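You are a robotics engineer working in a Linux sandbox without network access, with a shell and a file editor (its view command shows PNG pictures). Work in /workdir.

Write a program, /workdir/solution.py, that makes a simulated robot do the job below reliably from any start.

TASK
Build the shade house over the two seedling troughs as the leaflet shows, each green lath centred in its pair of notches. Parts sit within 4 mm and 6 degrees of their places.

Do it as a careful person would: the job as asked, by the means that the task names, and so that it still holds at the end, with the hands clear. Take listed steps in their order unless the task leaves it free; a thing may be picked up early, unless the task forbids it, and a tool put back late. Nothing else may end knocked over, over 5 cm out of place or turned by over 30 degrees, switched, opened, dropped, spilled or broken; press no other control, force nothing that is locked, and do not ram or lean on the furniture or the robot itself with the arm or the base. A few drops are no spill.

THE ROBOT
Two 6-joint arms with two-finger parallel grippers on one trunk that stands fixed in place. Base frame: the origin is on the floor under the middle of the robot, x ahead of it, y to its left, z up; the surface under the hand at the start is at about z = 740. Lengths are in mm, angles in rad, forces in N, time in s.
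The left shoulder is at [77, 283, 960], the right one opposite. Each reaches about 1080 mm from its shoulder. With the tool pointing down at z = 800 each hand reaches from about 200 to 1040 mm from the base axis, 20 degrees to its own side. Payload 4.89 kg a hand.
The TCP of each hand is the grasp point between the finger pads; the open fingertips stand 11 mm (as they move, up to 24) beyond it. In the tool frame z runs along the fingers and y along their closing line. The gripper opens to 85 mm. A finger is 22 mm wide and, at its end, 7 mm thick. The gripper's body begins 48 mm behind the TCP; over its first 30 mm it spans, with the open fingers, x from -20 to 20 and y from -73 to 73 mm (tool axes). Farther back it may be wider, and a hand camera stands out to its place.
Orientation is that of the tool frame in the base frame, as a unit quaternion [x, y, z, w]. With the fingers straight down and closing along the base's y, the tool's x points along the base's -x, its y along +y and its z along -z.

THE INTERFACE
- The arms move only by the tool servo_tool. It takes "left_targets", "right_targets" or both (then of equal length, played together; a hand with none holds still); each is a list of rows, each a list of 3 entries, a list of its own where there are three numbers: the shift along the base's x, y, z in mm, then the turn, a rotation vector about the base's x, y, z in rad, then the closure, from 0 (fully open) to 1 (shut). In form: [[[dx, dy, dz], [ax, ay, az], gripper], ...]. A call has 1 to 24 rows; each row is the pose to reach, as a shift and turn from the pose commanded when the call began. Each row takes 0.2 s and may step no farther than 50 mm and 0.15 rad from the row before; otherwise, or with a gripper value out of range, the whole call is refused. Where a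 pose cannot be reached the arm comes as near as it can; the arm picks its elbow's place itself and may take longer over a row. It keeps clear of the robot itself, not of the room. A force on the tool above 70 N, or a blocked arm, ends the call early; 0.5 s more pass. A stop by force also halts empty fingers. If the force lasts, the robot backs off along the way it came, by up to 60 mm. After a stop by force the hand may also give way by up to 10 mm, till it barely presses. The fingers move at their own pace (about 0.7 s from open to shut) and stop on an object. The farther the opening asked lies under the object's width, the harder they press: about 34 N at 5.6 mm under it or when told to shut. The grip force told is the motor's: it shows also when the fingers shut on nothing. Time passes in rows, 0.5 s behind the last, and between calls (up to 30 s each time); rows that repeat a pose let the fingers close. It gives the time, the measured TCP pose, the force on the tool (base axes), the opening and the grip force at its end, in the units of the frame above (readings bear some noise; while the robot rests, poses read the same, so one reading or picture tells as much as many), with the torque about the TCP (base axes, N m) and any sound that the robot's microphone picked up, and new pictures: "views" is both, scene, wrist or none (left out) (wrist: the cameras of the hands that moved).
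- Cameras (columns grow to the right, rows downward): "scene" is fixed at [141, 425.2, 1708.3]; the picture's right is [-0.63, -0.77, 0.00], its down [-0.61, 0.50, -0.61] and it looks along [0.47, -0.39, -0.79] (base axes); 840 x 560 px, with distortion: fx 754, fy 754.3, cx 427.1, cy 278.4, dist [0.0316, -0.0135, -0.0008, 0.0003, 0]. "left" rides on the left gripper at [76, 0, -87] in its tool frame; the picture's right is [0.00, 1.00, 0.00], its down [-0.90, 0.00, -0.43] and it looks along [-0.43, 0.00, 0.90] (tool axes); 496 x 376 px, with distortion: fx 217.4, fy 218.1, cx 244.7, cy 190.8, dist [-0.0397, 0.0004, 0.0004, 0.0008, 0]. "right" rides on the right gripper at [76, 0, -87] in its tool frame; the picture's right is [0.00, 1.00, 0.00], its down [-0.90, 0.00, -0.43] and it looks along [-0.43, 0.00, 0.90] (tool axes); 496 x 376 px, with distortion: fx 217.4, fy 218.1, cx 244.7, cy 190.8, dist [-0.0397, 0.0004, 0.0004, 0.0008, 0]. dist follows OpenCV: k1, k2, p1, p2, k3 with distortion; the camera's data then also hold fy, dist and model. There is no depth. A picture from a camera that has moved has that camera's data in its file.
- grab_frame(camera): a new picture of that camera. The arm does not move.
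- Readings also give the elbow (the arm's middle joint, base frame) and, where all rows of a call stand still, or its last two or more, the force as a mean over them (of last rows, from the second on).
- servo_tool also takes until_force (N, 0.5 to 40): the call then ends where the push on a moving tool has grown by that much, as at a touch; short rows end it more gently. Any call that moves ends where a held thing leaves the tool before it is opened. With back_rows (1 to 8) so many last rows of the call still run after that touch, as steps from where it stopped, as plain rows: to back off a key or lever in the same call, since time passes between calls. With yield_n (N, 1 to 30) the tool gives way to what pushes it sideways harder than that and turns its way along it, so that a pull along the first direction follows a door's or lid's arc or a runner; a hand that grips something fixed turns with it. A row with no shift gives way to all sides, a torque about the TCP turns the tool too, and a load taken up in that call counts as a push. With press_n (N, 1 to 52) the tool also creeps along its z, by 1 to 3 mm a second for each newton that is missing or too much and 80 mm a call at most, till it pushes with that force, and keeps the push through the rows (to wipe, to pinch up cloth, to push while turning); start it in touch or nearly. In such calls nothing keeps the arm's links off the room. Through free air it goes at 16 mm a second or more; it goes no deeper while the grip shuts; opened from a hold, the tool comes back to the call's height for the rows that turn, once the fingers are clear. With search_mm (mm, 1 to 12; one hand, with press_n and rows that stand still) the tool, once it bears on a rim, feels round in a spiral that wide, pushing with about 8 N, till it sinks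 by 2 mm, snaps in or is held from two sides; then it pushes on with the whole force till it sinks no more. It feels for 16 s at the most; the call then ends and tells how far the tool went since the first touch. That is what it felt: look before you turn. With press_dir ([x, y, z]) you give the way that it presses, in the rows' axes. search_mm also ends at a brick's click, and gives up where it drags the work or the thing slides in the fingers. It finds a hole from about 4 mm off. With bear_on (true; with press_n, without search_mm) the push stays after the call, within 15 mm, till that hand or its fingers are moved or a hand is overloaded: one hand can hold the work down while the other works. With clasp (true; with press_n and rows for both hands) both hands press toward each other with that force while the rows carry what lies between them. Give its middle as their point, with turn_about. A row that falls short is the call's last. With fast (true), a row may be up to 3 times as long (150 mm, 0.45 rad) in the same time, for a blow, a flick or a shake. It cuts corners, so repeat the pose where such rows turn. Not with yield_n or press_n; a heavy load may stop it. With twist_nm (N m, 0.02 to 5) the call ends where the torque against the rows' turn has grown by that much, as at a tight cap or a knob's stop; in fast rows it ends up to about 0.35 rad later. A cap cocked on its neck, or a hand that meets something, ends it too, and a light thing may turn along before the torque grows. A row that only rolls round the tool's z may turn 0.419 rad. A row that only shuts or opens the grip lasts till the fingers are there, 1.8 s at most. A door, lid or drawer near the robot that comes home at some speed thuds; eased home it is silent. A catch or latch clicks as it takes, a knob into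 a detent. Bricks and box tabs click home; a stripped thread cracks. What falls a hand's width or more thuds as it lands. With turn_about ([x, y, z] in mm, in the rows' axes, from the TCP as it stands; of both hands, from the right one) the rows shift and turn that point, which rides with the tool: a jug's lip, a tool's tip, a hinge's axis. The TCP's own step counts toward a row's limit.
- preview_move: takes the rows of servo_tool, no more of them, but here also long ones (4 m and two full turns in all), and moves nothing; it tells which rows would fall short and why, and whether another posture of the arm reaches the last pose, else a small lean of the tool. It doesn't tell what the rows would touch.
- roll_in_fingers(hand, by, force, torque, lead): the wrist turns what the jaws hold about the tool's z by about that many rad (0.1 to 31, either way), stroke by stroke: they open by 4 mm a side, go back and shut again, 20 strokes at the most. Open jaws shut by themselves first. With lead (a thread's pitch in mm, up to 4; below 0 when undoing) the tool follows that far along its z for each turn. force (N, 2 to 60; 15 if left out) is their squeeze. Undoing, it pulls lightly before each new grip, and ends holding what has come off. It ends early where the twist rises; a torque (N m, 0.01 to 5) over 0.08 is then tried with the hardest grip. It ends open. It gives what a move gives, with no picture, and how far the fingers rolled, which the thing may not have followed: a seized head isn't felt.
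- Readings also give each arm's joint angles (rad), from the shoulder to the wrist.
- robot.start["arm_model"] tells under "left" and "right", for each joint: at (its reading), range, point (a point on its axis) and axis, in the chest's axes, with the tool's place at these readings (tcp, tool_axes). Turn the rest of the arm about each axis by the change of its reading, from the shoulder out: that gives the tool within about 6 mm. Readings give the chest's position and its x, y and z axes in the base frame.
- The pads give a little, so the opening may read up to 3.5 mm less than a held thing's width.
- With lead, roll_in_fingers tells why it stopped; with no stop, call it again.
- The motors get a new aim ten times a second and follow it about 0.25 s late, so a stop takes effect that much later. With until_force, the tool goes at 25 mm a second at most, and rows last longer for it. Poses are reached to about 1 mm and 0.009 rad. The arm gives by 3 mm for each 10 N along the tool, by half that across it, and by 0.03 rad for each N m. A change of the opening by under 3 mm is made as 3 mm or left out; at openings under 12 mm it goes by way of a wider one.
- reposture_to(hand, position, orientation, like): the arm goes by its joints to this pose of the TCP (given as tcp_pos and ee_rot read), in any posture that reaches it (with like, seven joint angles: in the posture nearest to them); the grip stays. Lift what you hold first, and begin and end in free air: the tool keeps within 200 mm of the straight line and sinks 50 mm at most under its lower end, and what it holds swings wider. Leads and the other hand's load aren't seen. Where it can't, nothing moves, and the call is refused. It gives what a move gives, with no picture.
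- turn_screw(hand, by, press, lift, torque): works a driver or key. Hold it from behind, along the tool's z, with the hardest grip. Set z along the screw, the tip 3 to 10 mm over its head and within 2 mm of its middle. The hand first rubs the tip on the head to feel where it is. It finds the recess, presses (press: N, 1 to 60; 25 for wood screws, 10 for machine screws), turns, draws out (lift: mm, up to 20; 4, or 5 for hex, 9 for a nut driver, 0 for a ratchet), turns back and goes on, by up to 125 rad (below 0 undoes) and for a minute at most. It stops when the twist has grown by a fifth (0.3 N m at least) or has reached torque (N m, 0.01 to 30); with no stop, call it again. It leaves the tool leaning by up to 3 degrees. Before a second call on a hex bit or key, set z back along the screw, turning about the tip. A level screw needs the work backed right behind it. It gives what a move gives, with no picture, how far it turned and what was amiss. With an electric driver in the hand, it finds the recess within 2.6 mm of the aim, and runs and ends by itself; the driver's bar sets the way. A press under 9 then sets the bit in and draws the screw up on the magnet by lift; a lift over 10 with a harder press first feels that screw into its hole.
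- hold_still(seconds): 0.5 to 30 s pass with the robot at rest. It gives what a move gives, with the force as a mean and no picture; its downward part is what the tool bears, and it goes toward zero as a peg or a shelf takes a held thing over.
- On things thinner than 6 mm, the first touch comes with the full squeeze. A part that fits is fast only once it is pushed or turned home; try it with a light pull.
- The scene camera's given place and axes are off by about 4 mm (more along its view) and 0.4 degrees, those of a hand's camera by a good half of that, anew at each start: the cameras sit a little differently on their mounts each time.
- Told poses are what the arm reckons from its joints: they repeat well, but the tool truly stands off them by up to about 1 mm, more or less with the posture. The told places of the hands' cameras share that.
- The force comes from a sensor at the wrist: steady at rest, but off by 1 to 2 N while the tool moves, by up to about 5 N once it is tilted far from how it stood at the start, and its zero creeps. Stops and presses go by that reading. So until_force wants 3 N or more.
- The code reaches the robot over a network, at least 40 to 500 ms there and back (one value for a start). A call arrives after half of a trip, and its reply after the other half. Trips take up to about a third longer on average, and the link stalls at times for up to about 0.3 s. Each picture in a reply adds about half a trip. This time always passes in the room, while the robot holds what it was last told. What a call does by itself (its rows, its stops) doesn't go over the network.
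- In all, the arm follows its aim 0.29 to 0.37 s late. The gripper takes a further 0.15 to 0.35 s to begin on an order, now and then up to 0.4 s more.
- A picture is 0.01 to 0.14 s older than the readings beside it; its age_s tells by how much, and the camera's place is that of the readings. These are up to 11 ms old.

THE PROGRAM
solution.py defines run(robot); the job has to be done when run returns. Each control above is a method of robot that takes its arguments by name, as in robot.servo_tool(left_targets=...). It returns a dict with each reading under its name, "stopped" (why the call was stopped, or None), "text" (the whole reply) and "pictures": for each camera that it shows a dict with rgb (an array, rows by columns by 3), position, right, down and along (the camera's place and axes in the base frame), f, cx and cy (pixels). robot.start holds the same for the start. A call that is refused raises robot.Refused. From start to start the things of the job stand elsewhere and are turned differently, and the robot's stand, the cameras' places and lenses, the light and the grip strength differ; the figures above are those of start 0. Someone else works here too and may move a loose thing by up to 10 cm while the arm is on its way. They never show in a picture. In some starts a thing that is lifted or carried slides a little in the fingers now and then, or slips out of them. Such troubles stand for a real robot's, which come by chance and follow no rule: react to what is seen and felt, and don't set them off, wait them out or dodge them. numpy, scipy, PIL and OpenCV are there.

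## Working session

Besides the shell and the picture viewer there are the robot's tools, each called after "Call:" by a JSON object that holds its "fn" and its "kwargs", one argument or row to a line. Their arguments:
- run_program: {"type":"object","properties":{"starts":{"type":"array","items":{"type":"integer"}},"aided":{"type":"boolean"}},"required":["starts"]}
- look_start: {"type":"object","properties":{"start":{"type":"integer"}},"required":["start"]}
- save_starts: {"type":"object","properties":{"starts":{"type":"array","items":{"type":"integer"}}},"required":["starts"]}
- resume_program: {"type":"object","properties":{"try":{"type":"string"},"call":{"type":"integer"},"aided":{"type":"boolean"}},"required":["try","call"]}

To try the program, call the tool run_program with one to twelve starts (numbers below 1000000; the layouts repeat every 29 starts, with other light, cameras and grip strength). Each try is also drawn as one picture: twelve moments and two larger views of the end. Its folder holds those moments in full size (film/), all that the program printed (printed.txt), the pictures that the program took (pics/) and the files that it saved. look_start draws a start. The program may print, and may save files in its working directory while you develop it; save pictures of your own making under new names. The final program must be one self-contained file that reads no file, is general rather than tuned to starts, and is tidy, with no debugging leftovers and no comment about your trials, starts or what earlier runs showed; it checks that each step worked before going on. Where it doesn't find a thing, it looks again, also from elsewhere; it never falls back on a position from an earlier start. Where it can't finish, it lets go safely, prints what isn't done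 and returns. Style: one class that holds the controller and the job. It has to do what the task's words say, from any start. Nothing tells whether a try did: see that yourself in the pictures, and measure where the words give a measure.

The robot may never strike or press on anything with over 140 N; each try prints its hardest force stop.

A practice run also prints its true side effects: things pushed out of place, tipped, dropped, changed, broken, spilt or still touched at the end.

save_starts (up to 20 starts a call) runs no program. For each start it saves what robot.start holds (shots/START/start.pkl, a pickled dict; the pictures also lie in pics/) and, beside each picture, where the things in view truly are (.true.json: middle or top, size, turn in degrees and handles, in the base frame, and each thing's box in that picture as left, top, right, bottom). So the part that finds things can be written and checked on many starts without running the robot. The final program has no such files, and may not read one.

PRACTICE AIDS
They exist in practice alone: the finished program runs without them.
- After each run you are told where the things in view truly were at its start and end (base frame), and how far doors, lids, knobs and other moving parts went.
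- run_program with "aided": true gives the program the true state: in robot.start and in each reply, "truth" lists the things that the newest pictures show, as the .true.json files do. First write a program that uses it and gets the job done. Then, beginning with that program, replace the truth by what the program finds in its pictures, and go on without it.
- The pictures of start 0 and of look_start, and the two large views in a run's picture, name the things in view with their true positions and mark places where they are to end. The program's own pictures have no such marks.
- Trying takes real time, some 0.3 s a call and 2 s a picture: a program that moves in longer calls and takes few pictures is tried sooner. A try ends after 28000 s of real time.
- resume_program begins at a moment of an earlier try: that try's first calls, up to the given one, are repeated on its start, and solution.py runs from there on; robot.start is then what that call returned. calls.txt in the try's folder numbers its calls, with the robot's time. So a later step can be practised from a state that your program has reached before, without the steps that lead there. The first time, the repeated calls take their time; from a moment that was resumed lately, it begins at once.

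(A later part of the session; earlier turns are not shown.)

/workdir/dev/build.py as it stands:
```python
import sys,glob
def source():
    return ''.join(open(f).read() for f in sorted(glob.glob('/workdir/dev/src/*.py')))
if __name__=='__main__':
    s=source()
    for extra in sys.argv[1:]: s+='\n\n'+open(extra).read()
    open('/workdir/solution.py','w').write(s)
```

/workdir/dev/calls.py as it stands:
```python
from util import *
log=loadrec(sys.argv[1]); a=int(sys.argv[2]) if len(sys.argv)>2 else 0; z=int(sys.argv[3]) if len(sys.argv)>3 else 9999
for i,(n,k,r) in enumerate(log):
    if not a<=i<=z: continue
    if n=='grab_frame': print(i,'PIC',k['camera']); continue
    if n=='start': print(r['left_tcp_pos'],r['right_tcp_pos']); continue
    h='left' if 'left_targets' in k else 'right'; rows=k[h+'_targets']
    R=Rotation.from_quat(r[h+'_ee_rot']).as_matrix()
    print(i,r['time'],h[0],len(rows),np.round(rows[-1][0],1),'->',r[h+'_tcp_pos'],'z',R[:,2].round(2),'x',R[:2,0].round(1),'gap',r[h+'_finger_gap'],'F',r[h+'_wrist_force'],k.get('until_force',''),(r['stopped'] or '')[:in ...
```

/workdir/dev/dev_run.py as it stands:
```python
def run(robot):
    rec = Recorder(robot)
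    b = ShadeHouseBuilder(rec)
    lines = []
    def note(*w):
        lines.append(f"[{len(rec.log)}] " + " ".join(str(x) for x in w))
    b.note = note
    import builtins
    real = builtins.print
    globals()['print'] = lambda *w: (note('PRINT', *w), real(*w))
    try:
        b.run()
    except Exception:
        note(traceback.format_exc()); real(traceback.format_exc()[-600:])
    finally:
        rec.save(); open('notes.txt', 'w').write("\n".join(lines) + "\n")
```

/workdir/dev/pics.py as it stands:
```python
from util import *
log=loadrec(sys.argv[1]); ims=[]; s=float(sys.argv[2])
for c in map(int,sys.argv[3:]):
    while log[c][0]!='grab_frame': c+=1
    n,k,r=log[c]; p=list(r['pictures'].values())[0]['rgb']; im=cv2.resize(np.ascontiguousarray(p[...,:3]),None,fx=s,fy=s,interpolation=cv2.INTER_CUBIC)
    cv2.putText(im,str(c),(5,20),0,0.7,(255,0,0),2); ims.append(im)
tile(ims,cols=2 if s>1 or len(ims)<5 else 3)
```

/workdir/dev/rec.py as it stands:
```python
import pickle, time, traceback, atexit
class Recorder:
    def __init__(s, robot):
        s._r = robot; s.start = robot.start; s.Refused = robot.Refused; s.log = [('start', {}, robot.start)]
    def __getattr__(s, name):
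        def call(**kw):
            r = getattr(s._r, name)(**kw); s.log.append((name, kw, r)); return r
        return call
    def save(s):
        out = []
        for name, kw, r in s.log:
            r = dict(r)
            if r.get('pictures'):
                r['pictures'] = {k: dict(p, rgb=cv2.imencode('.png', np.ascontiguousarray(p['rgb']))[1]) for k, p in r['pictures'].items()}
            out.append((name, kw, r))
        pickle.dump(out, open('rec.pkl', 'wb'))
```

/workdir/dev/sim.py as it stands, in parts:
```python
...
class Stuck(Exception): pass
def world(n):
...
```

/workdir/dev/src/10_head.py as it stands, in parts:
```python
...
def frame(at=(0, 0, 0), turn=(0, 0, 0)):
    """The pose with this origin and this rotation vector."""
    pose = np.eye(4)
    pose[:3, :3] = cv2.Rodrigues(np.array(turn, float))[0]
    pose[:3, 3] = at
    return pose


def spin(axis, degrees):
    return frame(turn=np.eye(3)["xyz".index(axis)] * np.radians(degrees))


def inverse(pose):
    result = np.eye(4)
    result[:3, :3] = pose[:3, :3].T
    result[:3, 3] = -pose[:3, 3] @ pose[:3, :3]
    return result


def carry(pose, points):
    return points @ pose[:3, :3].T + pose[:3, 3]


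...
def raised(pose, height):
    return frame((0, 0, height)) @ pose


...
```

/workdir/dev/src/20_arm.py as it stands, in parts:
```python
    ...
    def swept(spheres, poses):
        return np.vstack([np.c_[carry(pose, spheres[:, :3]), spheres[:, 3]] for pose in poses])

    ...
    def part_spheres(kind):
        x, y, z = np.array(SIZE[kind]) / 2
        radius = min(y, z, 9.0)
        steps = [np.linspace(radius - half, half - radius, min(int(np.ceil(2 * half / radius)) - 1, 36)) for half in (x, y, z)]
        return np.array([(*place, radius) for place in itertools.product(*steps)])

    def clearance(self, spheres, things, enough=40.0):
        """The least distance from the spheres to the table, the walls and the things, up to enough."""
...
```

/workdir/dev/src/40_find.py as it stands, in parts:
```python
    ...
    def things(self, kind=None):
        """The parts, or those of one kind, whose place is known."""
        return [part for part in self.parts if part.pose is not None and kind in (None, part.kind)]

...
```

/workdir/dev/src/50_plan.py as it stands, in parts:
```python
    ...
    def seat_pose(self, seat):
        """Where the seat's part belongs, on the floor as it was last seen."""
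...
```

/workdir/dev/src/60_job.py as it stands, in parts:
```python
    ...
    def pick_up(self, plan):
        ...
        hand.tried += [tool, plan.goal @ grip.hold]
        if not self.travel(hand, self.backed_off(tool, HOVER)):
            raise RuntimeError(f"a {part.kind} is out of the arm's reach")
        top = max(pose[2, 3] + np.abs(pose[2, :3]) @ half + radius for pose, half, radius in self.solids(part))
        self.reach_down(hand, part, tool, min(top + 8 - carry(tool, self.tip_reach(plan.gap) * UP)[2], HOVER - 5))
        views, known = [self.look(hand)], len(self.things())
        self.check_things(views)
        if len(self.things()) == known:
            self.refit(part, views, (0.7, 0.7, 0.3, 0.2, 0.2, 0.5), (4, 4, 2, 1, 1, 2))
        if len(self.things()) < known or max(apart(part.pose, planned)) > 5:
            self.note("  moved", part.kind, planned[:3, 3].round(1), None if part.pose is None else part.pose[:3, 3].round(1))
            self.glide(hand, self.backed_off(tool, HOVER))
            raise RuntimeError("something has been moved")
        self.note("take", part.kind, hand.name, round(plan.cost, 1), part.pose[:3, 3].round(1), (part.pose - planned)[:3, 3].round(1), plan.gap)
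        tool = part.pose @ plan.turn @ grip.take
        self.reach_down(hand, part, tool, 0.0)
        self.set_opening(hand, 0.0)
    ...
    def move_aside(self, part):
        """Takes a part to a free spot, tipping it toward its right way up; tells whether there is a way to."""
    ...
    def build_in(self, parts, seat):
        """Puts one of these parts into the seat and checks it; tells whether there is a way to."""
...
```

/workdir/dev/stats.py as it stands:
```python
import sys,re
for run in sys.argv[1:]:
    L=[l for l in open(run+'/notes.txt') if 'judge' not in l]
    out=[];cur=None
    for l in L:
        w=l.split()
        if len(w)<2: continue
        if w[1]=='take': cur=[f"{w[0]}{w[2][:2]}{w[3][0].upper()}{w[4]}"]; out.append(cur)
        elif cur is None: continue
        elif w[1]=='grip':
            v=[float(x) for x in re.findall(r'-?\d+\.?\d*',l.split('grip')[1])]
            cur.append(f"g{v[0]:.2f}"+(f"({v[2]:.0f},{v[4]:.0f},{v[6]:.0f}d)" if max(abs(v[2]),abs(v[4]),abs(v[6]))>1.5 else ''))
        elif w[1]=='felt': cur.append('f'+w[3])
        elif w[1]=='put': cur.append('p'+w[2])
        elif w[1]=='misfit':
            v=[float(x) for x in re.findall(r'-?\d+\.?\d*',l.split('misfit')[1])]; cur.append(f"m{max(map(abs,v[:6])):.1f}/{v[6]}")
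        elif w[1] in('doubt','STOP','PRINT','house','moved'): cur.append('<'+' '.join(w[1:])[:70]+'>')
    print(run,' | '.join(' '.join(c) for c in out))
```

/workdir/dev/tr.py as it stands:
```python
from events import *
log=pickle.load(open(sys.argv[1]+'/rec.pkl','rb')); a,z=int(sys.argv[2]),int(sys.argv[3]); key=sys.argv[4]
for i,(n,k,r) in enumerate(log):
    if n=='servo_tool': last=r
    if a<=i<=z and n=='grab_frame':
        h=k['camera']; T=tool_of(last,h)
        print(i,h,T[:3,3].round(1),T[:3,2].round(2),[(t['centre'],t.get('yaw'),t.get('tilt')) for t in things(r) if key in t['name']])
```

```bash
cd /workdir && cat > dev/sim2.py <<'EOF'
"""Planner dry run on random lying posts that have rolled up against something."""
from sim import *
rng=np.random.default_rng(int(sys.argv[1]))
for trial in range(int(sys.argv[2])):
    n=int(rng.integers(29)); b=world(n); k=int(rng.integers(4))
    def seat_it(p,s): p.pose=b.seat_pose(s); p.seat=s; s.part=p
    for p,s in zip(b.things('trough'),b.seats[:2]): seat_it(p,s)
    posts=b.things('post')
    for p,s in zip(posts[:k],b.seats[2:6]): seat_it(p,s)
    p=posts[k]; p.pose=None
    while True:
        c=b.middle+(rng.uniform(-190,190),rng.uniform(100,420),0); P=frame(c)@spin('z',rng.uniform(0,180))
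        on=abs(carry(inverse(b.board.pose),c)[1])<160; P=raised(P,9+12*on)
        oth=[t for t in b.things() if t is not b.board or not on]
        room=lambda P:b.clearance(b.swept(b.part_spheres('post'),[raised(P,1)]),oth)
        if room(P)<0.5: continue
        d=rng.choice([-1,1])
        for _ in range(60):
            Q=P@frame((0,2*d,0))
            if room(Q)<0.5 or (on and abs(carry(inverse(b.board.pose),Q[:3,3])[1])>160): break
            P=Q
        break
    p.pose=P; t0=time.time(); got=[]
    def stop(plan): got.append(plan); raise Stuck()
    b.pick_up=stop; how='none'
    try:
        how='direct'; any(b.build_in([p],s) for s in b.seats[2:6] if s.part is None)
        how='aside'; b.move_aside(p); how='NONE'
    except Stuck: pass
    tl=lambda T: int(round(np.degrees(np.arccos(np.clip(-T[2,2],-1,1)))))
    print(n,k,(P[:3,3]-b.middle).round(),int(np.degrees(np.arctan2(P[1,0],P[0,0]))),how,[(round(float(g.cost),1),g.hand.name,tl(P@g.turn@g.grip.take),tl(g.goal@g.grip.hold)) for g in got],f"{time.time()-t0:.0f}s",flush=True)
EOF
(timeout 500 python dev/sim2.py 1 14 > /tmp/a1.txt & timeout 500 python dev/sim2.py 2 14 > /tmp/a2.txt; wait); cat /tmp/a1.txt /tmp/a2.txt
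```

```text
13 2 [-31. 302.  21.] 148 direct [(14.4, 'left', 40, 50)] 0s
11 2 [-213.  337.   21.] 96 direct [(14.1, 'left', 50, 40)] 0s
23 1 [-211.  325.   21.] 36 direct [(13.2, 'left', 40, 50)] 0s
7 0 [-90. 153.  21.] 176 direct [(22.1, 'right', 25, 65)] 2s
21 3 [ -9. 416.  21.] 92 direct [(13.9, 'left', 50, 40)] 0s
3 1 [-215.  274.   21.] 82 direct [(13.7, 'left', 50, 40)] 0s
10 0 [-211.  365.   21.] 91 direct [(13.9, 'left', 40, 50)] 0s
14 3 [-189.  326.   21.] 122 direct [(14.1, 'left', 50, 40)] 0s
22 3 [-49. 258.  21.] 34 direct [(13.7, 'left', 50, 40)] 0s
2 0 [121. 382.   9.] 84 aside [(16.0, 'left', 12, 12)] 9s
17 1 [-95. 383.  21.] 129 direct [(13.7, 'left', 40, 50)] 0s
24 3 [-39. 403.  21.] 144 direct [(13.7, 'left', 50, 40)] 0s
28 3 [-163.  165.   21.] 161 direct [(14.7, 'left', 40, 50)] 0s
12 2 [-211.  199.   21.] 165 direct [(13.9, 'left', 40, 50)] 0s
24 1 [-42. 246.  21.] 16 direct [(16.3, 'left', 40, 50)] 1s
17 3 [-142.  343.   21.] 76 direct [(13.7, 'left', 40, 50)] 0s
6 2 [291. 279.   9.] 70 direct [(19.7, 'left', 25, 65)] 1s
5 1 [ 19. 388.  21.] 84 aside [(7.6, 'left', 0, 0)] 7s
16 2 [-56. 308.  21.] 82 direct [(14.3, 'left', 40, 50)] 0s
26 1 [-159.  377.   21.] 106 direct [(13.7, 'left', 50, 40)] 0s
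3 3 [-80. 181.  21.] 20 direct [(13.7, 'left', 50, 40)] 0s
0 3 [-214.  246.   21.] 87 direct [(13.7, 'left', 50, 40)] 0s
17 2 [172. 169.   9.] 124 NONE [] 9s
16 0 [ -2. 490.  21.] 141 direct [(13.3, 'left', 40, 50)] 0s
2 0 [-162.  208.   21.] 94 direct [(13.9, 'left', 50, 40)] 0s
0 3 [-52. 199.  21.] 54 direct [(13.7, 'left', 50, 40)] 0s
7 2 [-67. 510.  21.] 173 direct [(12.9, 'left', 40, 50)] 0s
1 2 [-16. 307.  21.] 120 direct [(14.6, 'left', 50, 40)] 0s
```

```bash
cd /workdir && python dev/build.py dev/rec.py dev/dev_run.py && python -m pyflakes solution.py 2>&1 | head; python -c "import ast;ast.parse(open('solution.py').read())"
```

```text
python3.13: No module named pyflakes
```

Call:
{"fn": "run_program", "kwargs": {
  "starts": [118,120,124,127,137],
  "aided": true
}}

```text
start 118: the program ran to its end; ended at 638 s after 389 calls; force stops 0; side effects: none; picture: runs/012_start118/film.png
truly, at the start (base frame, mm): seedling trough middle [528.0, 448.0, 772.0], turned 40.0 degrees; seedling trough middle [598.0, 305.0, 772.0], turned -14.0 degrees; round post middle [725.0, 438.0, 825.0], turned -90.0 degrees; round post middle [725.0, 378.0, 825.0], turned -90.0 degrees; round post middle [725.0, 318.0, 825.0], turned -90.0 degrees; round post middle [725.0, 258.0, 825.0], turned -90.0 degrees; notched beam middle [549.0, 48.0, 761.0], turned -90.0 degrees; notched beam middle [441.0, 87.0, 751.0], turned -93.0 degrees; green lath middle [645.0, -132.0, 757.0], turned -90.0 degrees; green lath middle [645.0, -176.0, 757.0], turned -90.0 degrees; green lath middle [645.0, -220.0, 757.0], turned -90.0 degrees; green lath middle [645.0, -264.0, 757.0], turned -90.0 degrees; green lath middle [645.0, -308.0, 757.0], turned -90.0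 degrees; green lath middle [656.0, -354.0, 757.0], turned -90.0 degrees; shade house floor middle [680.0, 48.0, 762.0], turned -90.0 degrees; black potting board middle [625.0, 48.0, 755.0], turned -90.0 degrees
truly, at the end (base frame, mm): seedling trough middle [642.0, 48.0, 786.0], turned -90.0 degrees; seedling trough middle [718.0, 48.0, 786.0], turned -90.0 degrees; round post middle [750.0, -74.0, 827.0], turned -135.0 degrees; round post middle [610.0, 170.0, 827.0], turned -120.0 degrees; round post middle [610.0, -74.0, 827.0], turned -120.0 degrees; round post middle [750.0, 170.0, 827.0], turned -105.0 degrees; notched beam middle [750.0, 48.0, 891.0], turned -90.0 degrees; notched beam middle [610.0, 48.0, 891.0], turned -90.0 degrees; green lath middle [680.0, -44.0, 899.0], turned -90.0 degrees; green lath middle [681.0, 140.0, 899.0], turned -90.0 degrees; green lath middle [680.0, -7.0, 899.0], turned -90.0 degrees; green lath middle [680.0, 67.0, 899.0], turned -90.0 degrees; green lath middle [681.0, 103.0, 899.0], turned -90.0 degrees; green lath middle [681.0, 30.0, 899.0], turned -90.0 degrees
Setback: something has been moved
The shade house is built.

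start 120: the program ran to its end; ended at 591 s after 352 calls; force stops 0; side effects: none; picture: runs/012_start120/film.png
truly, at the start (base frame, mm): seedling trough middle [393.0, 325.0, 772.0], turned 60.0 degrees; seedling trough middle [710.0, 365.0, 768.0], turned 116.0 degrees; round post middle [625.0, 438.0, 825.0], turned -90.0 degrees; round post middle [625.0, 378.0, 825.0], turned -90.0 degrees; round post middle [625.0, 318.0, 825.0], turned -90.0 degrees; round post middle [625.0, 258.0, 825.0], turned -90.0 degrees; notched beam middle [449.0, 48.0, 761.0], turned -90.0 degrees; notched beam middle [396.0, 48.0, 761.0], turned -90.0 degrees; green lath middle [545.0, -132.0, 757.0], turned -90.0 degrees; green lath middle [545.0, -176.0, 757.0], turned -90.0 degrees; green lath middle [545.0, -220.0, 757.0], turned -90.0 degrees; green lath middle [545.0, -264.0, 757.0], turned -90.0 degrees; green lath middle [545.0, -308.0, 757.0], turned -90.0 degrees; green lath middle [545.0, -352.0, 757.0], turned -90.0 degrees; shade house leaflet middle [803.0, 40.0, 873.0], turned -90.0 degrees; shade house floor middle [580.0, 48.0, 762.0], turned -90.0 degrees
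truly, at the end (base frame, mm): seedling trough middle [618.0, 48.0, 786.0], turned -90.0 degrees; seedling trough middle [542.0, 48.0, 786.0], turned 90.0 degrees; round post middle [650.0, -74.0, 827.0], turned -135.0 degrees; round post middle [510.0, 170.0, 827.0], turned -120.0 degrees; round post middle [650.0, 170.0, 827.0], turned -105.0 degrees; round post middle [510.0, -74.0, 827.0], turned -120.0 degrees; notched beam middle [509.0, 48.0, 891.0], turned -90.0 degrees; notched beam middle [650.0, 48.0, 891.0], turned -90.0 degrees; green lath middle [580.0, -44.0, 899.0], turned -90.0 degrees; green lath middle [579.0, 140.0, 899.0], turned -90.0 degrees; green lath middle [580.0, 29.0, 899.0], turned -90.0 degrees; green lath middle [580.0, 66.0, 899.0], turned -90.0 degrees; green lath middle [580.0, 103.0, 899.0], turned -90.0 degrees; green lath middle [580.0, -8.0, 899.0], turned -90.0 degrees
The shade house is built.

start 124: the program ran to its end; ended at 773 s after 438 calls; force stops 0; side effects: none; picture: runs/012_start124/film.png
truly, at the start (base frame, mm): seedling trough middle [471.0, 496.0, 772.0], turned 60.0 degrees; seedling trough middle [606.0, 472.0, 772.0], turned -92.0 degrees; round post middle [675.0, 488.0, 825.0], turned -90.0 degrees; round post middle [675.0, 428.0, 825.0], turned -90.0 degrees; round post middle [675.0, 368.0, 825.0], turned -90.0 degrees; round post middle [675.0, 308.0, 825.0], turned -90.0 degrees; notched beam middle [499.0, 98.0, 761.0], turned -90.0 degrees; notched beam middle [446.0, 98.0, 761.0], turned -90.0 degrees; green lath middle [595.0, -82.0, 757.0], turned -90.0 degrees; green lath middle [595.0, -126.0, 757.0], turned -90.0 degrees; green lath middle [595.0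, -170.0, 757.0], turned -90.0 degrees; green lath middle [721.0, -180.0, 757.0], turned 178.0 degrees; green lath middle [595.0, -258.0, 757.0], turned -90.0 degrees; green lath middle [687.0, -338.0, 755.0], turned -100.0 degrees; shade house floor middle [630.0, 98.0, 762.0], turned -90.0 degrees; black potting board middle [575.0, 98.0, 755.0], turned -90.0 degrees
truly, at the end (base frame, mm): seedling trough middle [668.0, 98.0, 786.0], turned -90.0 degrees; seedling trough middle [592.0, 98.0, 786.0], turned 90.0 degrees; round post middle [560.0, -24.0, 827.0], turned -135.0 degrees; round post middle [700.0, 220.0, 827.0], turned -105.0 degrees; round post middle [560.0, 220.0, 827.0], turned -105.0 degrees; round post middle [700.0, -24.0, 827.0], turned -120.0 degrees; notched beam middle [560.0, 97.0, 891.0], turned -90.0 degrees; notched beam middle [701.0, 98.0, 891.0], turned -90.0 degrees; green lath middle [630.0, 42.0, 899.0], turned 90.0 degrees; green lath middle [630.0, 190.0, 899.0], turned -90.0 degrees; green lath middle [631.0, 153.0, 899.0], turned -90.0 degrees; green lath middle [629.0, 79.0, 899.0], turned 90.0 degrees; green lath middle [630.0, 116.0, 899.0], turned -90.0 degrees; green lath middle [630.0, 5.0, 899.0], turned -90.0 degrees
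Setback: the fingers did not close on a lath
The shade house is built.

start 127: the program ran to its end; ended at 637 s after 415 calls; force stops 0; side effects: none; picture: runs/012_start127/film.png
truly, at the start (base frame, mm): seedling trough middle [617.0, 321.0, 772.0], turned -124.0 degrees; seedling trough middle [897.0, 326.0, 769.0], turned -74.0 degrees; round post middle [825.0, 388.0, 825.0], turned -90.0 degrees; round post middle [825.0, 328.0, 825.0], turned -90.0 degrees; round post middle [825.0, 268.0, 825.0], turned -90.0 degrees; round post middle [825.0, 208.0, 825.0], turned -90.0 degrees; notched beam middle [649.0, -2.0, 761.0], turned -90.0 degrees; notched beam middle [604.0, 45.0, 761.0], turned 92.0 degrees; green lath middle [745.0, -182.0, 757.0], turned -90.0 degrees; green lath middle [745.0, -226.0, 757.0], turned -90.0 degrees; green lath middle [745.0, -270.0, 757.0], turned -90.0 degrees; green lath middle [745.0, -314.0, 757.0], turned -90.0 degrees; green lath middle [772.0, -361.0, 757.0], turned -84.0 degrees; green lath middle [745.0, -402.0, 757.0], turned -90.0 degrees; black potting board middle [725.0, -2.0, 755.0], turned -90.0 degrees; shade house floor middle [780.0, -2.0, 762.0], turned -90.0 degrees
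truly, at the end (base frame, mm): seedling trough middle [818.0, -2.0, 786.0], turned 90.0 degrees; seedling trough middle [742.0, -2.0, 786.0], turned -90.0 degrees; round post middle [850.0, -124.0, 827.0], turned -120.0 degrees; round post middle [710.0, -124.0, 827.0], turned -120.0 degrees; round post middle [850.0, 120.0, 827.0], turned -105.0 degrees; round post middle [709.0, 120.0, 827.0], turned -105.0 degrees; notched beam middle [710.0, -2.0, 891.0], turned -90.0 degrees; notched beam middle [850.0, -2.0, 891.0], turned 90.0 degrees; green lath middle [779.0, -94.0, 899.0], turned -90.0 degrees; green lath middle [780.0, 16.0, 899.0], turned -90.0 degrees; green lath middle [779.0, 90.0, 899.0], turned -90.0 degrees; green lath middle [779.0, 53.0, 899.0], turned -90.0 degrees; green lath middle [780.0, -21.0, 899.0], turned -90.0 degrees; green lath middle [779.0, -57.0, 899.0], turned -90.0 degrees
Setback: something has been moved
Setback: a lath slipped out of the fingers
The shade house is built.

start 137: the program ran to its end; ended at 547 s after 333 calls; force stops 0; side effects: none; picture: runs/012_start137/film.png
truly, at the start (base frame, mm): seedling trough middle [606.0, 458.0, 772.0], turned -86.0 degrees; seedling trough middle [695.0, 455.0, 772.0], turned 68.0 degrees; round post middle [775.0, 488.0, 825.0], turned -90.0 degrees; round post middle [775.0, 428.0, 825.0], turned -90.0 degrees; round post middle [775.0, 368.0, 825.0], turned -90.0 degrees; round post middle [775.0, 308.0, 825.0], turned -90.0 degrees; notched beam middle [599.0, 98.0, 761.0], turned -90.0 degrees; notched beam middle [524.0, 412.0, 761.0], turned -94.0 degrees; green lath middle [527.0, -145.0, 757.0], turned 170.0 degrees; green lath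 middle [695.0, -126.0, 757.0], turned -90.0 degrees; green lath middle [695.0, -170.0, 757.0], turned -90.0 degrees; green lath middle [695.0, -214.0, 757.0], turned -90.0 degrees; green lath middle [695.0, -258.0, 757.0], turned -90.0 degrees; green lath middle [593.0, -298.0, 757.0], turned 93.0 degrees; shade house floor middle [730.0, 98.0, 762.0], turned -90.0 degrees; black potting board middle [675.0, 98.0, 755.0], turned -90.0 degrees
truly, at the end (base frame, mm): seedling trough middle [692.0, 98.0, 786.0], turned 90.0 degrees; seedling trough middle [768.0, 98.0, 786.0], turned -90.0 degrees; round post middle [800.0, -24.0, 827.0], turned -135.0 degrees; round post middle [660.0, -24.0, 827.0], turned -135.0 degrees; round post middle [660.0, 220.0, 827.0], turned -90.0 degrees; round post middle [800.0, 220.0, 827.0], turned -90.0 degrees; notched beam middle [800.0, 98.0, 891.0], turned -90.0 degrees; notched beam middle [659.0, 98.0, 891.0], turned 90.0 degrees; green lath middle [730.0, 153.0, 899.0], turned -90.0 degrees; green lath middle [730.0, 190.0, 899.0], turned -90.0 degrees; green lath middle [729.0, 117.0, 899.0], turned -90.0 degrees; green lath middle [730.0, 6.0, 899.0], turned -90.0 degrees; green lath middle [730.0, 43.0, 899.0], turned -90.0 degrees; green lath middle [730.0, 80.0, 899.0], turned 90.0 degrees
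The shade house is built.
```

```bash
cd /workdir && python dev/stats.py runs/012_start124 runs/012_start118; python dev/events.py runs/012_start124 | cut -c1-150; grep -v judge runs/012_start124/notes.txt | grep -B6 -A8 "did not close" | cut -c1-140; grep -h misfit runs/012_*/notes.txt | awk -F'[][]' '{print $4}' | tr -s ' ' '\n' | grep . | awk '{v=$1<0?-$1:$1; c[int(v*2)/2]++} END{for(k in c) print k,c[k]}' | sort -n
```

```text
== runs/012_start124
375 INHAND green lath None [-7.   0.2 33.   7. ]
385 NEW green lath [629.0, 6.0, 903.0] -89.0 7
[327]   off [ -0.3   0.6 -24.1] 0.3
[329]   felt True -0.5 [-0.1 -0.2]
[333]   put 0.98 65 [629.9  41.7 898.5]
[333]   misfit [-0.1 -0.5 -0.2 -0.1 -0.5  0.1] 0.1
[338]   doubt lath [ 687. -338.  753.] 0.5 66 1.0
[338] take lath right 11.8 [ 686.8 -335.8  753.9] [-0.1  2.5  1.3] 22.0
[342] PRINT Setback: the fingers did not close on a lath
[365] found lath [ 686.6 -336.9  755. ] [-0.99  0.13  0.07] [ 0.01 -0.44  0.9 ]
[369] take lath right 7.7 [ 684.2 -336.9  758.8] [-2.4  0.   3.8] 27.0
[376]   doubt lath [629. 190. 899.] 0.84 38 0.02
[376]   doubt lath [630. 153. 899.] 0.88 53 0.07
[376]   grip 0.9 43 [-0.8  0.4  5.2] [-0.1 -2.6  0. ]
[376]   off [ -2.    0.1 -18.5] 3.0
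[380]   doubt lath [630. 116. 899.] 0.85 70 0.28
[380]   doubt lath [630. 190. 899.] 0.82 43 0.01
0 391
0.5 142
1 19
1.5 1
2 1
2.5 1
4 2
5 1Traceback (most recent call last):
  File "/workdir/dev/stats.py", line 16, in <module>
    v=[float(x) for x in re.findall(r'-?\d+\.?\d*',l.split('misfit')[1])]; cur.append(f"m{max(map(abs,v[:6])):.1f}/{v[6]}")
                                                                                                                    ~^^^
IndexError: list index out of range
```

```bash
cd /workdir && sed -i 's/max(map(abs,v\[:6\])):.1f}\/{v\[6\]}/max(map(abs,v[:-1])):.1f}\/{v[-1]}/' dev/stats.py; grep -v judge runs/012_start124/notes.txt | awk -F'[][]' '($2>375 || /found lath/)' | grep -v doubt | cut -c1-140; python dev/tr.py runs/012_start124 336 392 lath | sed 's/(\[6[23][0-9].0, [0-9]*.0, 899.0\], -\?90.0, 0),\?//g' | cut -c1-150; python dev/calls.py runs/012_start124 338 342 | cut -c1-150; python dev/pics.py runs/012_start124 1.2 337 368 375 385
```

```text
[51] found lath [ 595.2 -258.2  757.3] [ 1. -0.  0.] [-0.  0.  1.]
[51] found lath [ 720.5 -180.3  756.9] [ 0.04  1.   -0.  ] [0. 0. 1.]
[51] found lath [ 595.2 -126.6  756.1] [ 1. -0. -0.] [0. 0. 1.]
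[51] found lath [595.1 -82.6 756.2] [ 1. -0. -0.] [0. 0. 1.]
[51] found lath [ 595.  -170.4  756.4] [1. 0. 0.] [-0.  0.  1.]
[51] found lath [ 686.4 -338.6  752.6] [-0.98  0.16  0.08] [0.17 0.97 0.16]
[365] found lath [ 686.6 -336.9  755. ] [-0.99  0.13  0.07] [ 0.01 -0.44  0.9 ]
[376]   grip 0.9 43 [-0.8  0.4  5.2] [-0.1 -2.6  0. ]
[376]   off [ -2.    0.1 -18.5] 3.0
[380]   grip 0.95 46 [-0.1  0.1 -0.2] [-0.1 -0.1 -0.1]
[380]   off [  0.2  -0.7 -24.8] 0.1
[382]   felt True 1.3 [-0.3  0.1]
[386]   put 1.0 70 [629.    6.1 902.5]
[386]   misfit [-0.7  1.4  5.3 -0.6 -1.2  1.4] 2.5
[410] found lath [629.3   5.5 901.7] [-1.   -0.02 -0.02] [-0.02 -0.    1.  ]
[410]   misfit [-0.7  1.1  4.3 -0.7 -1.6  0.8] 1.6
[414] take lath right 0.4 [629.2   5.8 901.9] [-0.2  0.3  0.2] 27.0
[420]   grip 1.0 38 [0.1 0.9 0. ] [ 0.  -0.1 -0.1]
[420]   off [  0.2  -1.  -23.3] 0.4
[422]   felt True -0.6 [ 0.3 -0.1]
[426]   put 0.98 65 [630.2   5.6 899.3]
[426]   misfit [ 0.3 -0.6 -0.5  0.3 -0.3  0.1] 0.2
[438]   misfit [ 0.2  0.6 -0.6  0.2 -0.3 -0.5] 0.3
[438]   misfit [-1.   0.  -0.5 -1.   0.2 -0.5] 0.1
[438]   misfit [-0.3  1.1 -0.8 -0.3  0.6 -0.9] 0.3
[438]   misfit [-0.1 -0.3 -0.6 -0.1 -0.5 -0.5] 0.1
[438]   misfit [ 0.8  0.8 -0.8  0.8  0.7 -0.9] 0.2
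[438]   misfit [ 0.4 -0.6 -0.6  0.4 -0.2 -0.4] 0.2
[439] PRINT The shade house is built.
337 right [ 668.9 -343.5  800.8] [ 0.12  0.15 -0.98] [     ([687.0, -339.0, 755.0], -100.0, 25)]
344 right [ 791.7 -335.2 1019.8] [-0.  0. -1.] [     ([687.0, -337.0, 756.0], -100.0, 28)]
347 right [ 707.2 -251.1 1019.6] [ 0. -0. -1.] [     ([687.0, -337.0, 756.0], -100.0, 28)]
350 right [ 621.7 -335.8 1019.9] [-0.01  0.   -1.  ] [     ([687.0, -337.0, 756.0], -100.0, 28)]
354 left [ 601.7 -279.2 1015.5] [ 0.35 -0.47 -0.81] [     ([687.0, -337.0, 756.0], -100.0, 28)]
358 right [ 770.  -337.4  916.3] [-0.  0. -1.] [     ([687.0, -337.0, 756.0], -100.0, 28)]
361 right [ 706.8 -273.3  916.1] [-0.  0. -1.] [     ([687.0, -337.0, 756.0], -100.0, 28)]
364 right [ 643.2 -337.   916.8] [-0.  0. -1.] [     ([687.0, -337.0, 756.0], -100.0, 28)]
368 right [ 667.5 -345.2  799.1] [ 0.46  0.14 -0.88] [     ([687.0, -337.0, 756.0], -100.0, 28)]
375 right [609.3   5.5 945.9] [ 0.51  0.01 -0.86] [     ([632.0, 6.0, 921.0], -89.0, 7)]
379 right [607.1   6.2 952. ] [ 0.46  0.   -0.89] [     ([629.0, 7.0, 926.0], -90.0, 6)]
385 right [607.    5.8 993.3] [ 0.46  0.   -0.89] [     ([629.0, 6.0, 903.0], -89.0, 7)]
388 right [ 733.7    6.4 1020.3] [ 0.  0. -1.] [     ([629.0, 6.0, 903.0], -89.0, 7)]
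391 right [ 649.4   90.7 1020.1] [-0.01 -0.   -1.  ] [     ([629.0, 6.0, 903.0], -89.0, 7)]
338 614.6 r 5 [ -0.9   6.  -19.4] -> [667.1, -337.8, 782.1] z [ 0.13  0.14 -0.98] x [-1.   0.2] gap 21.6 F [0.7, 0.7, 0.8] 6.0 
339 616.7 r 3 [0. 0. 0.] -> [667.8, -336.9, 781.5] z [ 0.13  0.14 -0.98] x [-1.   0.2] gap 15.9 F [0.1, -0.1, 1.5]  
340 618.6 r 3 [0. 0. 0.] -> [667.8, -336.9, 781.5] z [ 0.13  0.14 -0.98] x [-1.   0.2] gap 22.0 F [0.2, 0.3, 1.3]  
341 619.9 r 2 [ -1.4 -11.1  64.4] -> [665.9, -348.9, 845.7] z [ 0.13  0.14 -0.98] x [-1.   0.2] gap 22.0 F [0.7, 0.1, 0.5]  
342 621.9 r 5 [125.7  13.1 174.3] -> [791.7, -335.0, 1019.8] z [-0.  0. -1.] x [-1. -0.] gap 30.0 F [0.5, 0.7, 0.7]  
```

View /workdir/v/a.png

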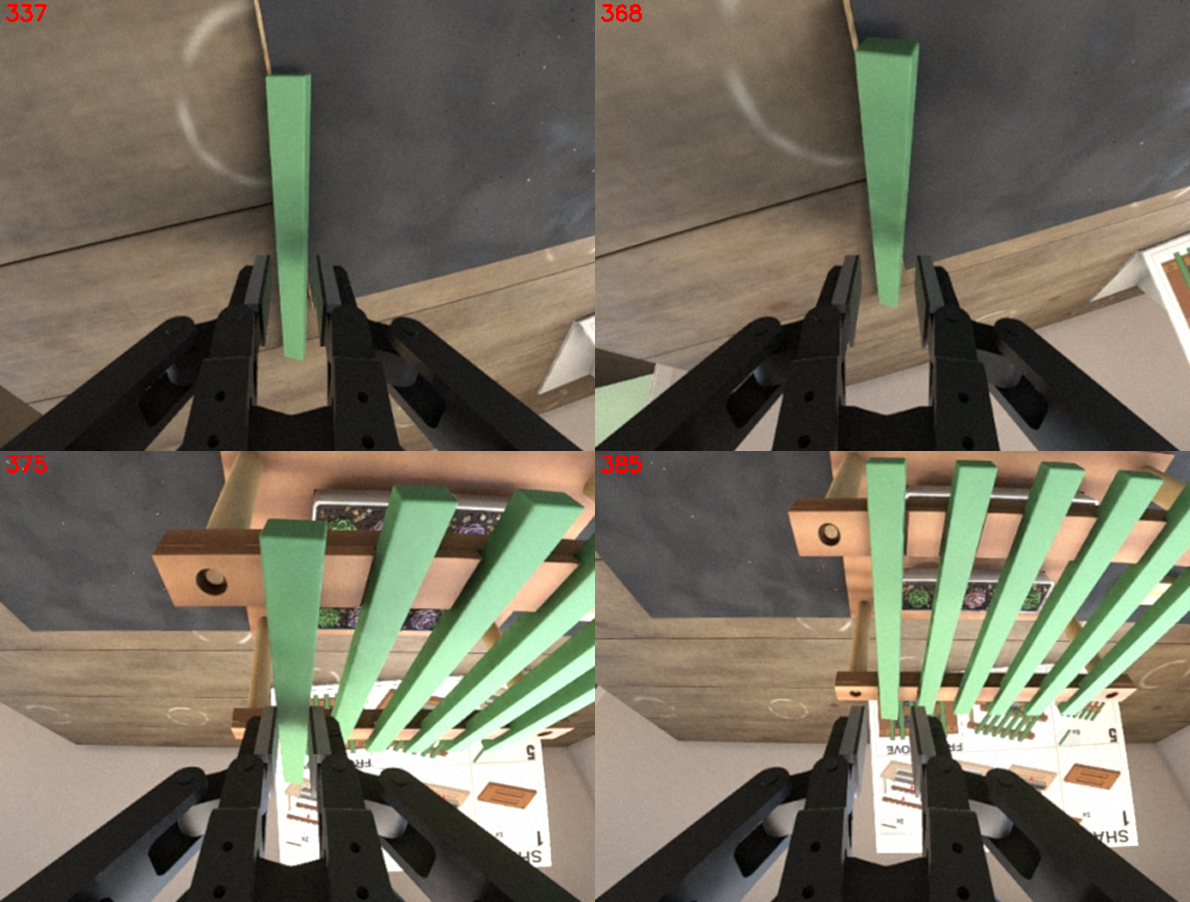

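```bash
cd /workdir && sed -i 's/(4, 4, 2, 1, 1, 2))/(4, 4, 0.7, 1, 1, 2))/' dev/src/60_job.py && sed -i 's/^CHANCE.*/CHANCE = dict(trough=0.3, post=0.45, beam=0.4, lath=0.2)/' dev/drop_run.py && python dev/build.py dev/rec.py dev/drop_run.py
```

```text
(no output)
```

Call:
{"fn": "run_program", "kwargs": {
  "starts": [142,143,146,149,152,155],
  "aided": true
}}

```text
start 142: the program ran to its end; ended at 859 s after 497 calls; force stops 0; side effects: none; picture: runs/013_start142/film.png
truly, at the start (base frame, mm): seedling trough middle [600.0, 298.0, 772.0], turned -90.0 degrees; seedling trough middle [680.0, 342.0, 772.0], turned -79.0 degrees; round post middle [775.0, 388.0, 825.0], turned -90.0 degrees; round post middle [775.0, 328.0, 825.0], turned -90.0 degrees; round post middle [775.0, 268.0, 825.0], turned -90.0 degrees; round post middle [775.0, 208.0, 825.0], turned -90.0 degrees; notched beam middle [599.0, -2.0, 761.0], turned -90.0 degrees; notched beam middle [530.0, 274.0, 761.0], turned 92.0 degrees; green lath middle [695.0, -182.0, 757.0], turned -90.0 degrees; green lath middle [695.0, -226.0, 757.0], turned -90.0 degrees; green lath middle [695.0, -270.0, 757.0], turned -90.0 degrees; green lath middle [695.0, -314.0, 757.0], turned -90.0 degrees; green lath middle [695.0, -358.0, 757.0], turned -90.0 degrees; green lath middle [663.0, -428.0, 757.0], turned -87.0 degrees; black potting board middle [675.0, -2.0, 755.0], turned -90.0 degrees; shade house floor middle [730.0, -2.0, 762.0], turned -90.0 degrees
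truly, at the end (base frame, mm): seedling trough middle [692.0, -3.0, 786.0], turned 90.0 degrees; seedling trough middle [768.0, -3.0, 786.0], turned -90.0 degrees; round post middle [660.0, -125.0, 827.0], turned -135.0 degrees; round post middle [998.0, 274.0, 749.0], turned -133.0 degrees; round post middle [800.0, 120.0, 827.0], turned 56.0 degrees; round post middle [800.0, -124.0, 827.0], turned 92.0 degrees; notched beam middle [599.0, -2.0, 761.0], turned -90.0 degrees; notched beam middle [530.0, 274.0, 761.0], turned 92.0 degrees; green lath middle [695.0, -182.0, 757.0], turned -90.0 degrees; green lath middle [695.0, -226.0, 757.0], turned -90.0 degrees; green lath middle [695.0, -270.0, 757.0], turned -90.0 degrees; green lath middle [695.0, -314.0, 757.0], turned -90.0 degrees; green lath middle [695.0, -358.0, 757.0], turned -90.0 degrees; green lath middle [663.0, -428.0, 757.0], turned -87.0 degrees
['[497] PRINT A post is not to be found.', '[498] PRINT Not done: 1 x post, 2 x beam, 6 x lath']

start 143: the program ran to its end; ended at 1375 s after 838 calls; force stops 0; side effects: none; picture: runs/013_start143/film.png
truly, at the start (base frame, mm): seedling trough middle [505.0, 274.0, 772.0], turned -86.0 degrees; seedling trough middle [638.0, 372.0, 772.0], turned -103.0 degrees; round post middle [725.0, 388.0, 825.0], turned -90.0 degrees; round post middle [725.0, 328.0, 825.0], turned -90.0 degrees; round post middle [725.0, 268.0, 825.0], turned -90.0 degrees; round post middle [725.0, 208.0, 825.0], turned -90.0 degrees; notched beam middle [549.0, -2.0, 761.0], turned -90.0 degrees; notched beam middle [503.0, -32.0, 761.0], turned -87.0 degrees; green lath middle [645.0, -182.0, 757.0], turned -90.0 degrees; green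 lath middle [672.0, -224.0, 757.0], turned -92.0 degrees; green lath middle [645.0, -270.0, 757.0], turned -90.0 degrees; green lath middle [645.0, -314.0, 757.0], turned -90.0 degrees; green lath middle [645.0, -358.0, 757.0], turned -90.0 degrees; green lath middle [645.0, -402.0, 757.0], turned -90.0 degrees; black potting board middle [625.0, -2.0, 755.0], turned -90.0 degrees; shade house floor middle [680.0, -2.0, 762.0], turned -90.0 degrees
truly, at the end (base frame, mm): seedling trough middle [642.0, -2.0, 786.0], turned -90.0 degrees; seedling trough middle [718.0, -2.0, 786.0], turned -90.0 degrees; round post middle [610.0, 120.0, 827.0], turned 107.0 degrees; round post middle [750.0, -124.0, 827.0], turned 92.0 degrees; round post middle [750.0, 120.0, 827.0], turned -105.0 degrees; round post middle [610.0, -124.0, 827.0], turned -148.0 degrees; notched beam middle [610.0, -2.0, 891.0], turned -90.0 degrees; notched beam middle [750.0, -2.0, 891.0], turned -90.0 degrees; green lath middle [680.0, -94.0, 899.0], turned -90.0 degrees; green lath middle [680.0, -21.0, 899.0], turned -90.0 degrees; green lath middle [680.0, 90.0, 899.0], turned -90.0 degrees; green lath middle [680.0, 53.0, 899.0], turned -90.0 degrees; green lath middle [680.0, 16.0, 899.0], turned -90.0 degrees; green lath middle [680.0, -58.0, 899.0], turned -90.0 degrees
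['[745] PRINT Setback: a lath slipped out of the fingers', '[839] PRINT The shade house is built.']

start 146: the program ran to its end; ended at 2701 s after 1327 calls; force stops 0; side effects: none; picture: runs/013_start146/film.png
truly, at the start (base frame, mm): seedling trough middle [558.0, 310.0, 772.0], turned -96.0 degrees; seedling trough middle [644.0, 256.0, 772.0], turned 73.0 degrees; round post middle [725.0, 338.0, 825.0], turned -90.0 degrees; round post middle [725.0, 278.0, 825.0], turned -90.0 degrees; round post middle [725.0, 218.0, 825.0], turned -90.0 degrees; round post middle [725.0, 158.0, 825.0], turned -90.0 degrees; notched beam middle [549.0, -52.0, 761.0], turned -90.0 degrees; notched beam middle [496.0, -52.0, 761.0], turned -90.0 degrees; green lath middle [645.0, -232.0, 757.0], turned -90.0 degrees; green lath middle [511.0, -372.0, 757.0], turned -175.0 degrees; green lath middle [645.0, -320.0, 757.0], turned -90.0 degrees; green lath middle [645.0, -364.0, 757.0], turned -90.0 degrees; green lath middle [645.0, -408.0, 757.0], turned -90.0 degrees; green lath middle [645.0, -452.0, 757.0], turned -90.0 degrees; black potting board middle [625.0, -52.0, 755.0], turned -90.0 degrees; shade house floor middle [680.0, -52.0, 762.0], turned -90.0 degrees
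truly, at the end (base frame, mm): seedling trough middle [642.0, -52.0, 786.0], turned 90.0 degrees; seedling trough middle [718.0, -52.0, 786.0], turned -90.0 degrees; round post middle [610.0, -174.0, 827.0], turned -135.0 degrees; round post middle [750.0, 70.0, 827.0], turned -105.0 degrees; round post middle [610.0, 70.0, 827.0], turned -102.0 degrees; round post middle [750.0, -174.0, 827.0], turned -120.0 degrees; notched beam middle [548.0, -52.0, 761.0], turned -90.0 degrees; notched beam middle [575.0, -36.0, 761.0], turned -92.0 degrees; green lath middle [645.0, -232.0, 757.0], turned -90.0 degrees; green lath middle [511.0, -372.0, 757.0], turned -175.0 degrees; green lath middle [645.0, -320.0, 757.0], turned -90.0 degrees; green lath middle [645.0, -364.0, 757.0], turned -90.0 degrees; green lath middle [645.0, -408.0, 757.0], turned -90.0 degrees; green lath middle [645.0, -452.0, 757.0], turned -90.0 degrees
['[1327] PRINT Too many attempts have failed.', '[1328] PRINT Not done: 2 x beam, 6 x lath']

start 149: the program ran to its end; ended at 578 s after 365 calls; force stops 0; side effects: none; picture: runs/013_start149/film.png
truly, at the start (base frame, mm): seedling trough middle [393.0, 325.0, 772.0], turned 60.0 degrees; seedling trough middle [710.0, 365.0, 768.0], turned 116.0 degrees; round post middle [625.0, 438.0, 825.0], turned -90.0 degrees; round post middle [625.0, 378.0, 825.0], turned -90.0 degrees; round post middle [625.0, 318.0, 825.0], turned -90.0 degrees; round post middle [625.0, 258.0, 825.0], turned -90.0 degrees; notched beam middle [449.0, 48.0, 761.0], turned -90.0 degrees; notched beam middle [396.0, 48.0, 761.0], turned -90.0 degrees; green lath middle [545.0, -132.0, 757.0], turned -90.0 degrees; green lath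 middle [545.0, -176.0, 757.0], turned -90.0 degrees; green lath middle [545.0, -220.0, 757.0], turned -90.0 degrees; green lath middle [545.0, -264.0, 757.0], turned -90.0 degrees; green lath middle [545.0, -308.0, 757.0], turned -90.0 degrees; green lath middle [545.0, -352.0, 757.0], turned -90.0 degrees; shade house floor middle [580.0, 48.0, 762.0], turned -90.0 degrees; black potting board middle [525.0, 48.0, 755.0], turned -90.0 degrees
truly, at the end (base frame, mm): seedling trough middle [618.0, 48.0, 786.0], turned -90.0 degrees; seedling trough middle [542.0, 48.0, 786.0], turned 90.0 degrees; round post middle [631.0, 170.0, 781.0], turned 21.0 degrees; round post middle [510.0, -74.0, 827.0], turned -135.0 degrees; round post middle [650.0, 170.0, 827.0], turned -105.0 degrees; round post middle [650.0, -74.0, 827.0], turned -90.0 degrees; notched beam middle [449.0, 48.0, 761.0], turned -90.0 degrees; notched beam middle [396.0, 48.0, 761.0], turned -90.0 degrees; green lath middle [545.0, -132.0, 757.0], turned -90.0 degrees; green lath middle [545.0, -176.0, 757.0], turned -90.0 degrees; green lath middle [545.0, -220.0, 757.0], turned -90.0 degrees; green lath middle [545.0, -264.0, 757.0], turned -90.0 degrees; green lath middle [545.0, -308.0, 757.0], turned -90.0 degrees; green lath middle [545.0, -352.0, 757.0], turned -90.0 degrees
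['[365] PRINT A post is not to be found.', '[366] PRINT Not done: 1 x post, 2 x beam, 6 x lath']

start 152: the program ran to its end; ended at 3533 s after 1651 calls; force stops 0; side effects: none; picture: runs/013_start152/film.png
truly, at the start (base frame, mm): seedling trough middle [542.0, 397.0, 772.0], turned -100.0 degrees; seedling trough middle [691.0, 316.0, 772.0], turned -102.0 degrees; round post middle [775.0, 438.0, 825.0], turned -90.0 degrees; round post middle [775.0, 378.0, 825.0], turned -90.0 degrees; round post middle [775.0, 318.0, 825.0], turned -90.0 degrees; round post middle [775.0, 258.0, 825.0], turned -90.0 degrees; notched beam middle [599.0, 48.0, 761.0], turned -90.0 degrees; notched beam middle [529.0, 134.0, 761.0], turned 79.0 degrees; green lath middle [695.0, -132.0, 757.0], turned -90.0 degrees; green lath middle [695.0, -176.0, 757.0], turned -90.0 degrees; green lath middle [695.0, -220.0, 757.0], turned -90.0 degrees; green lath middle [695.0, -264.0, 757.0], turned -90.0 degrees; green lath middle [695.0, -308.0, 757.0], turned -90.0 degrees; green lath middle [695.0, -352.0, 757.0], turned -90.0 degrees; black potting board middle [675.0, 48.0, 755.0], turned -90.0 degrees; shade house floor middle [730.0, 48.0, 762.0], turned -90.0 degrees
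truly, at the end (base frame, mm): seedling trough middle [768.0, 48.0, 786.0], turned 90.0 degrees; seedling trough middle [692.0, 48.0, 786.0], turned 90.0 degrees; round post middle [660.0, -74.0, 827.0], turned -133.0 degrees; round post middle [660.0, 170.0, 827.0], turned -123.0 degrees; round post middle [800.0, -74.0, 827.0], turned -161.0 degrees; round post middle [800.0, 170.0, 827.0], turned -65.0 degrees; notched beam middle [800.0, 48.0, 891.0], turned -90.0 degrees; notched beam middle [659.0, 48.0, 891.0], turned 90.0 degrees; green lath middle [729.0, -44.0, 899.0], turned -90.0 degrees; green lath middle [730.0, 140.0, 899.0], turned -90.0 degrees; green lath middle [730.0, 103.0, 899.0], turned -90.0 degrees; green lath middle [730.0, 29.0, 899.0], turned -90.0 degrees; green lath middle [729.0, 66.0, 899.0], turned -90.0 degrees; green lath middle [730.0, -7.0, 899.0], turned -90.0 degrees
['[1538] PRINT Setback: something has been moved', '[1652] PRINT The shade house is built.']

start 155: the program ran to its end; ended at 435 s after 289 calls; force stops 0; side effects: none; picture: runs/013_start155/film.png
truly, at the start (base frame, mm): seedling trough middle [523.0, 397.0, 772.0], turned -46.0 degrees; seedling trough middle [635.0, 348.0, 772.0], turned -90.0 degrees; round post middle [725.0, 438.0, 825.0], turned -90.0 degrees; round post middle [725.0, 378.0, 825.0], turned -90.0 degrees; round post middle [725.0, 318.0, 825.0], turned -90.0 degrees; round post middle [725.0, 258.0, 825.0], turned -90.0 degrees; notched beam middle [549.0, 48.0, 761.0], turned -90.0 degrees; notched beam middle [496.0, 48.0, 761.0], turned -90.0 degrees; green lath middle [589.0, -127.0, 757.0], turned 88.0 degrees; green lath middle [645.0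, -176.0, 757.0], turned -90.0 degrees; green lath middle [645.0, -220.0, 757.0], turned -90.0 degrees; green lath middle [645.0, -264.0, 757.0], turned -90.0 degrees; green lath middle [645.0, -308.0, 757.0], turned -90.0 degrees; green lath middle [645.0, -352.0, 757.0], turned -90.0 degrees; shade house floor middle [680.0, 48.0, 762.0], turned -90.0 degrees; black potting board middle [625.0, 48.0, 755.0], turned -90.0 degrees
truly, at the end (base frame, mm): seedling trough middle [562.0, 280.0, 771.0], turned -66.0 degrees; seedling trough middle [718.0, 48.0, 786.0], turned 90.0 degrees; round post middle [725.0, 438.0, 825.0], turned -90.0 degrees; round post middle [725.0, 378.0, 825.0], turned -90.0 degrees; round post middle [725.0, 318.0, 825.0], turned -90.0 degrees; round post middle [725.0, 258.0, 825.0], turned -90.0 degrees; notched beam middle [549.0, 48.0, 761.0], turned -90.0 degrees; notched beam middle [496.0, 48.0, 761.0], turned -90.0 degrees; green lath middle [589.0, -127.0, 757.0], turned 88.0 degrees; green lath middle [645.0, -176.0, 757.0], turned -90.0 degrees; green lath middle [645.0, -220.0, 757.0], turned -90.0 degrees; green lath middle [645.0, -264.0, 757.0], turned -90.0 degrees; green lath middle [645.0, -308.0, 757.0], turned -90.0 degrees; green lath middle [645.0, -352.0, 757.0], turned -90.0 degrees
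['[289] PRINT A trough is not to be found.', '[290] PRINT Not done: 1 x trough, 4 x post, 2 x beam, 6 x lath']
```

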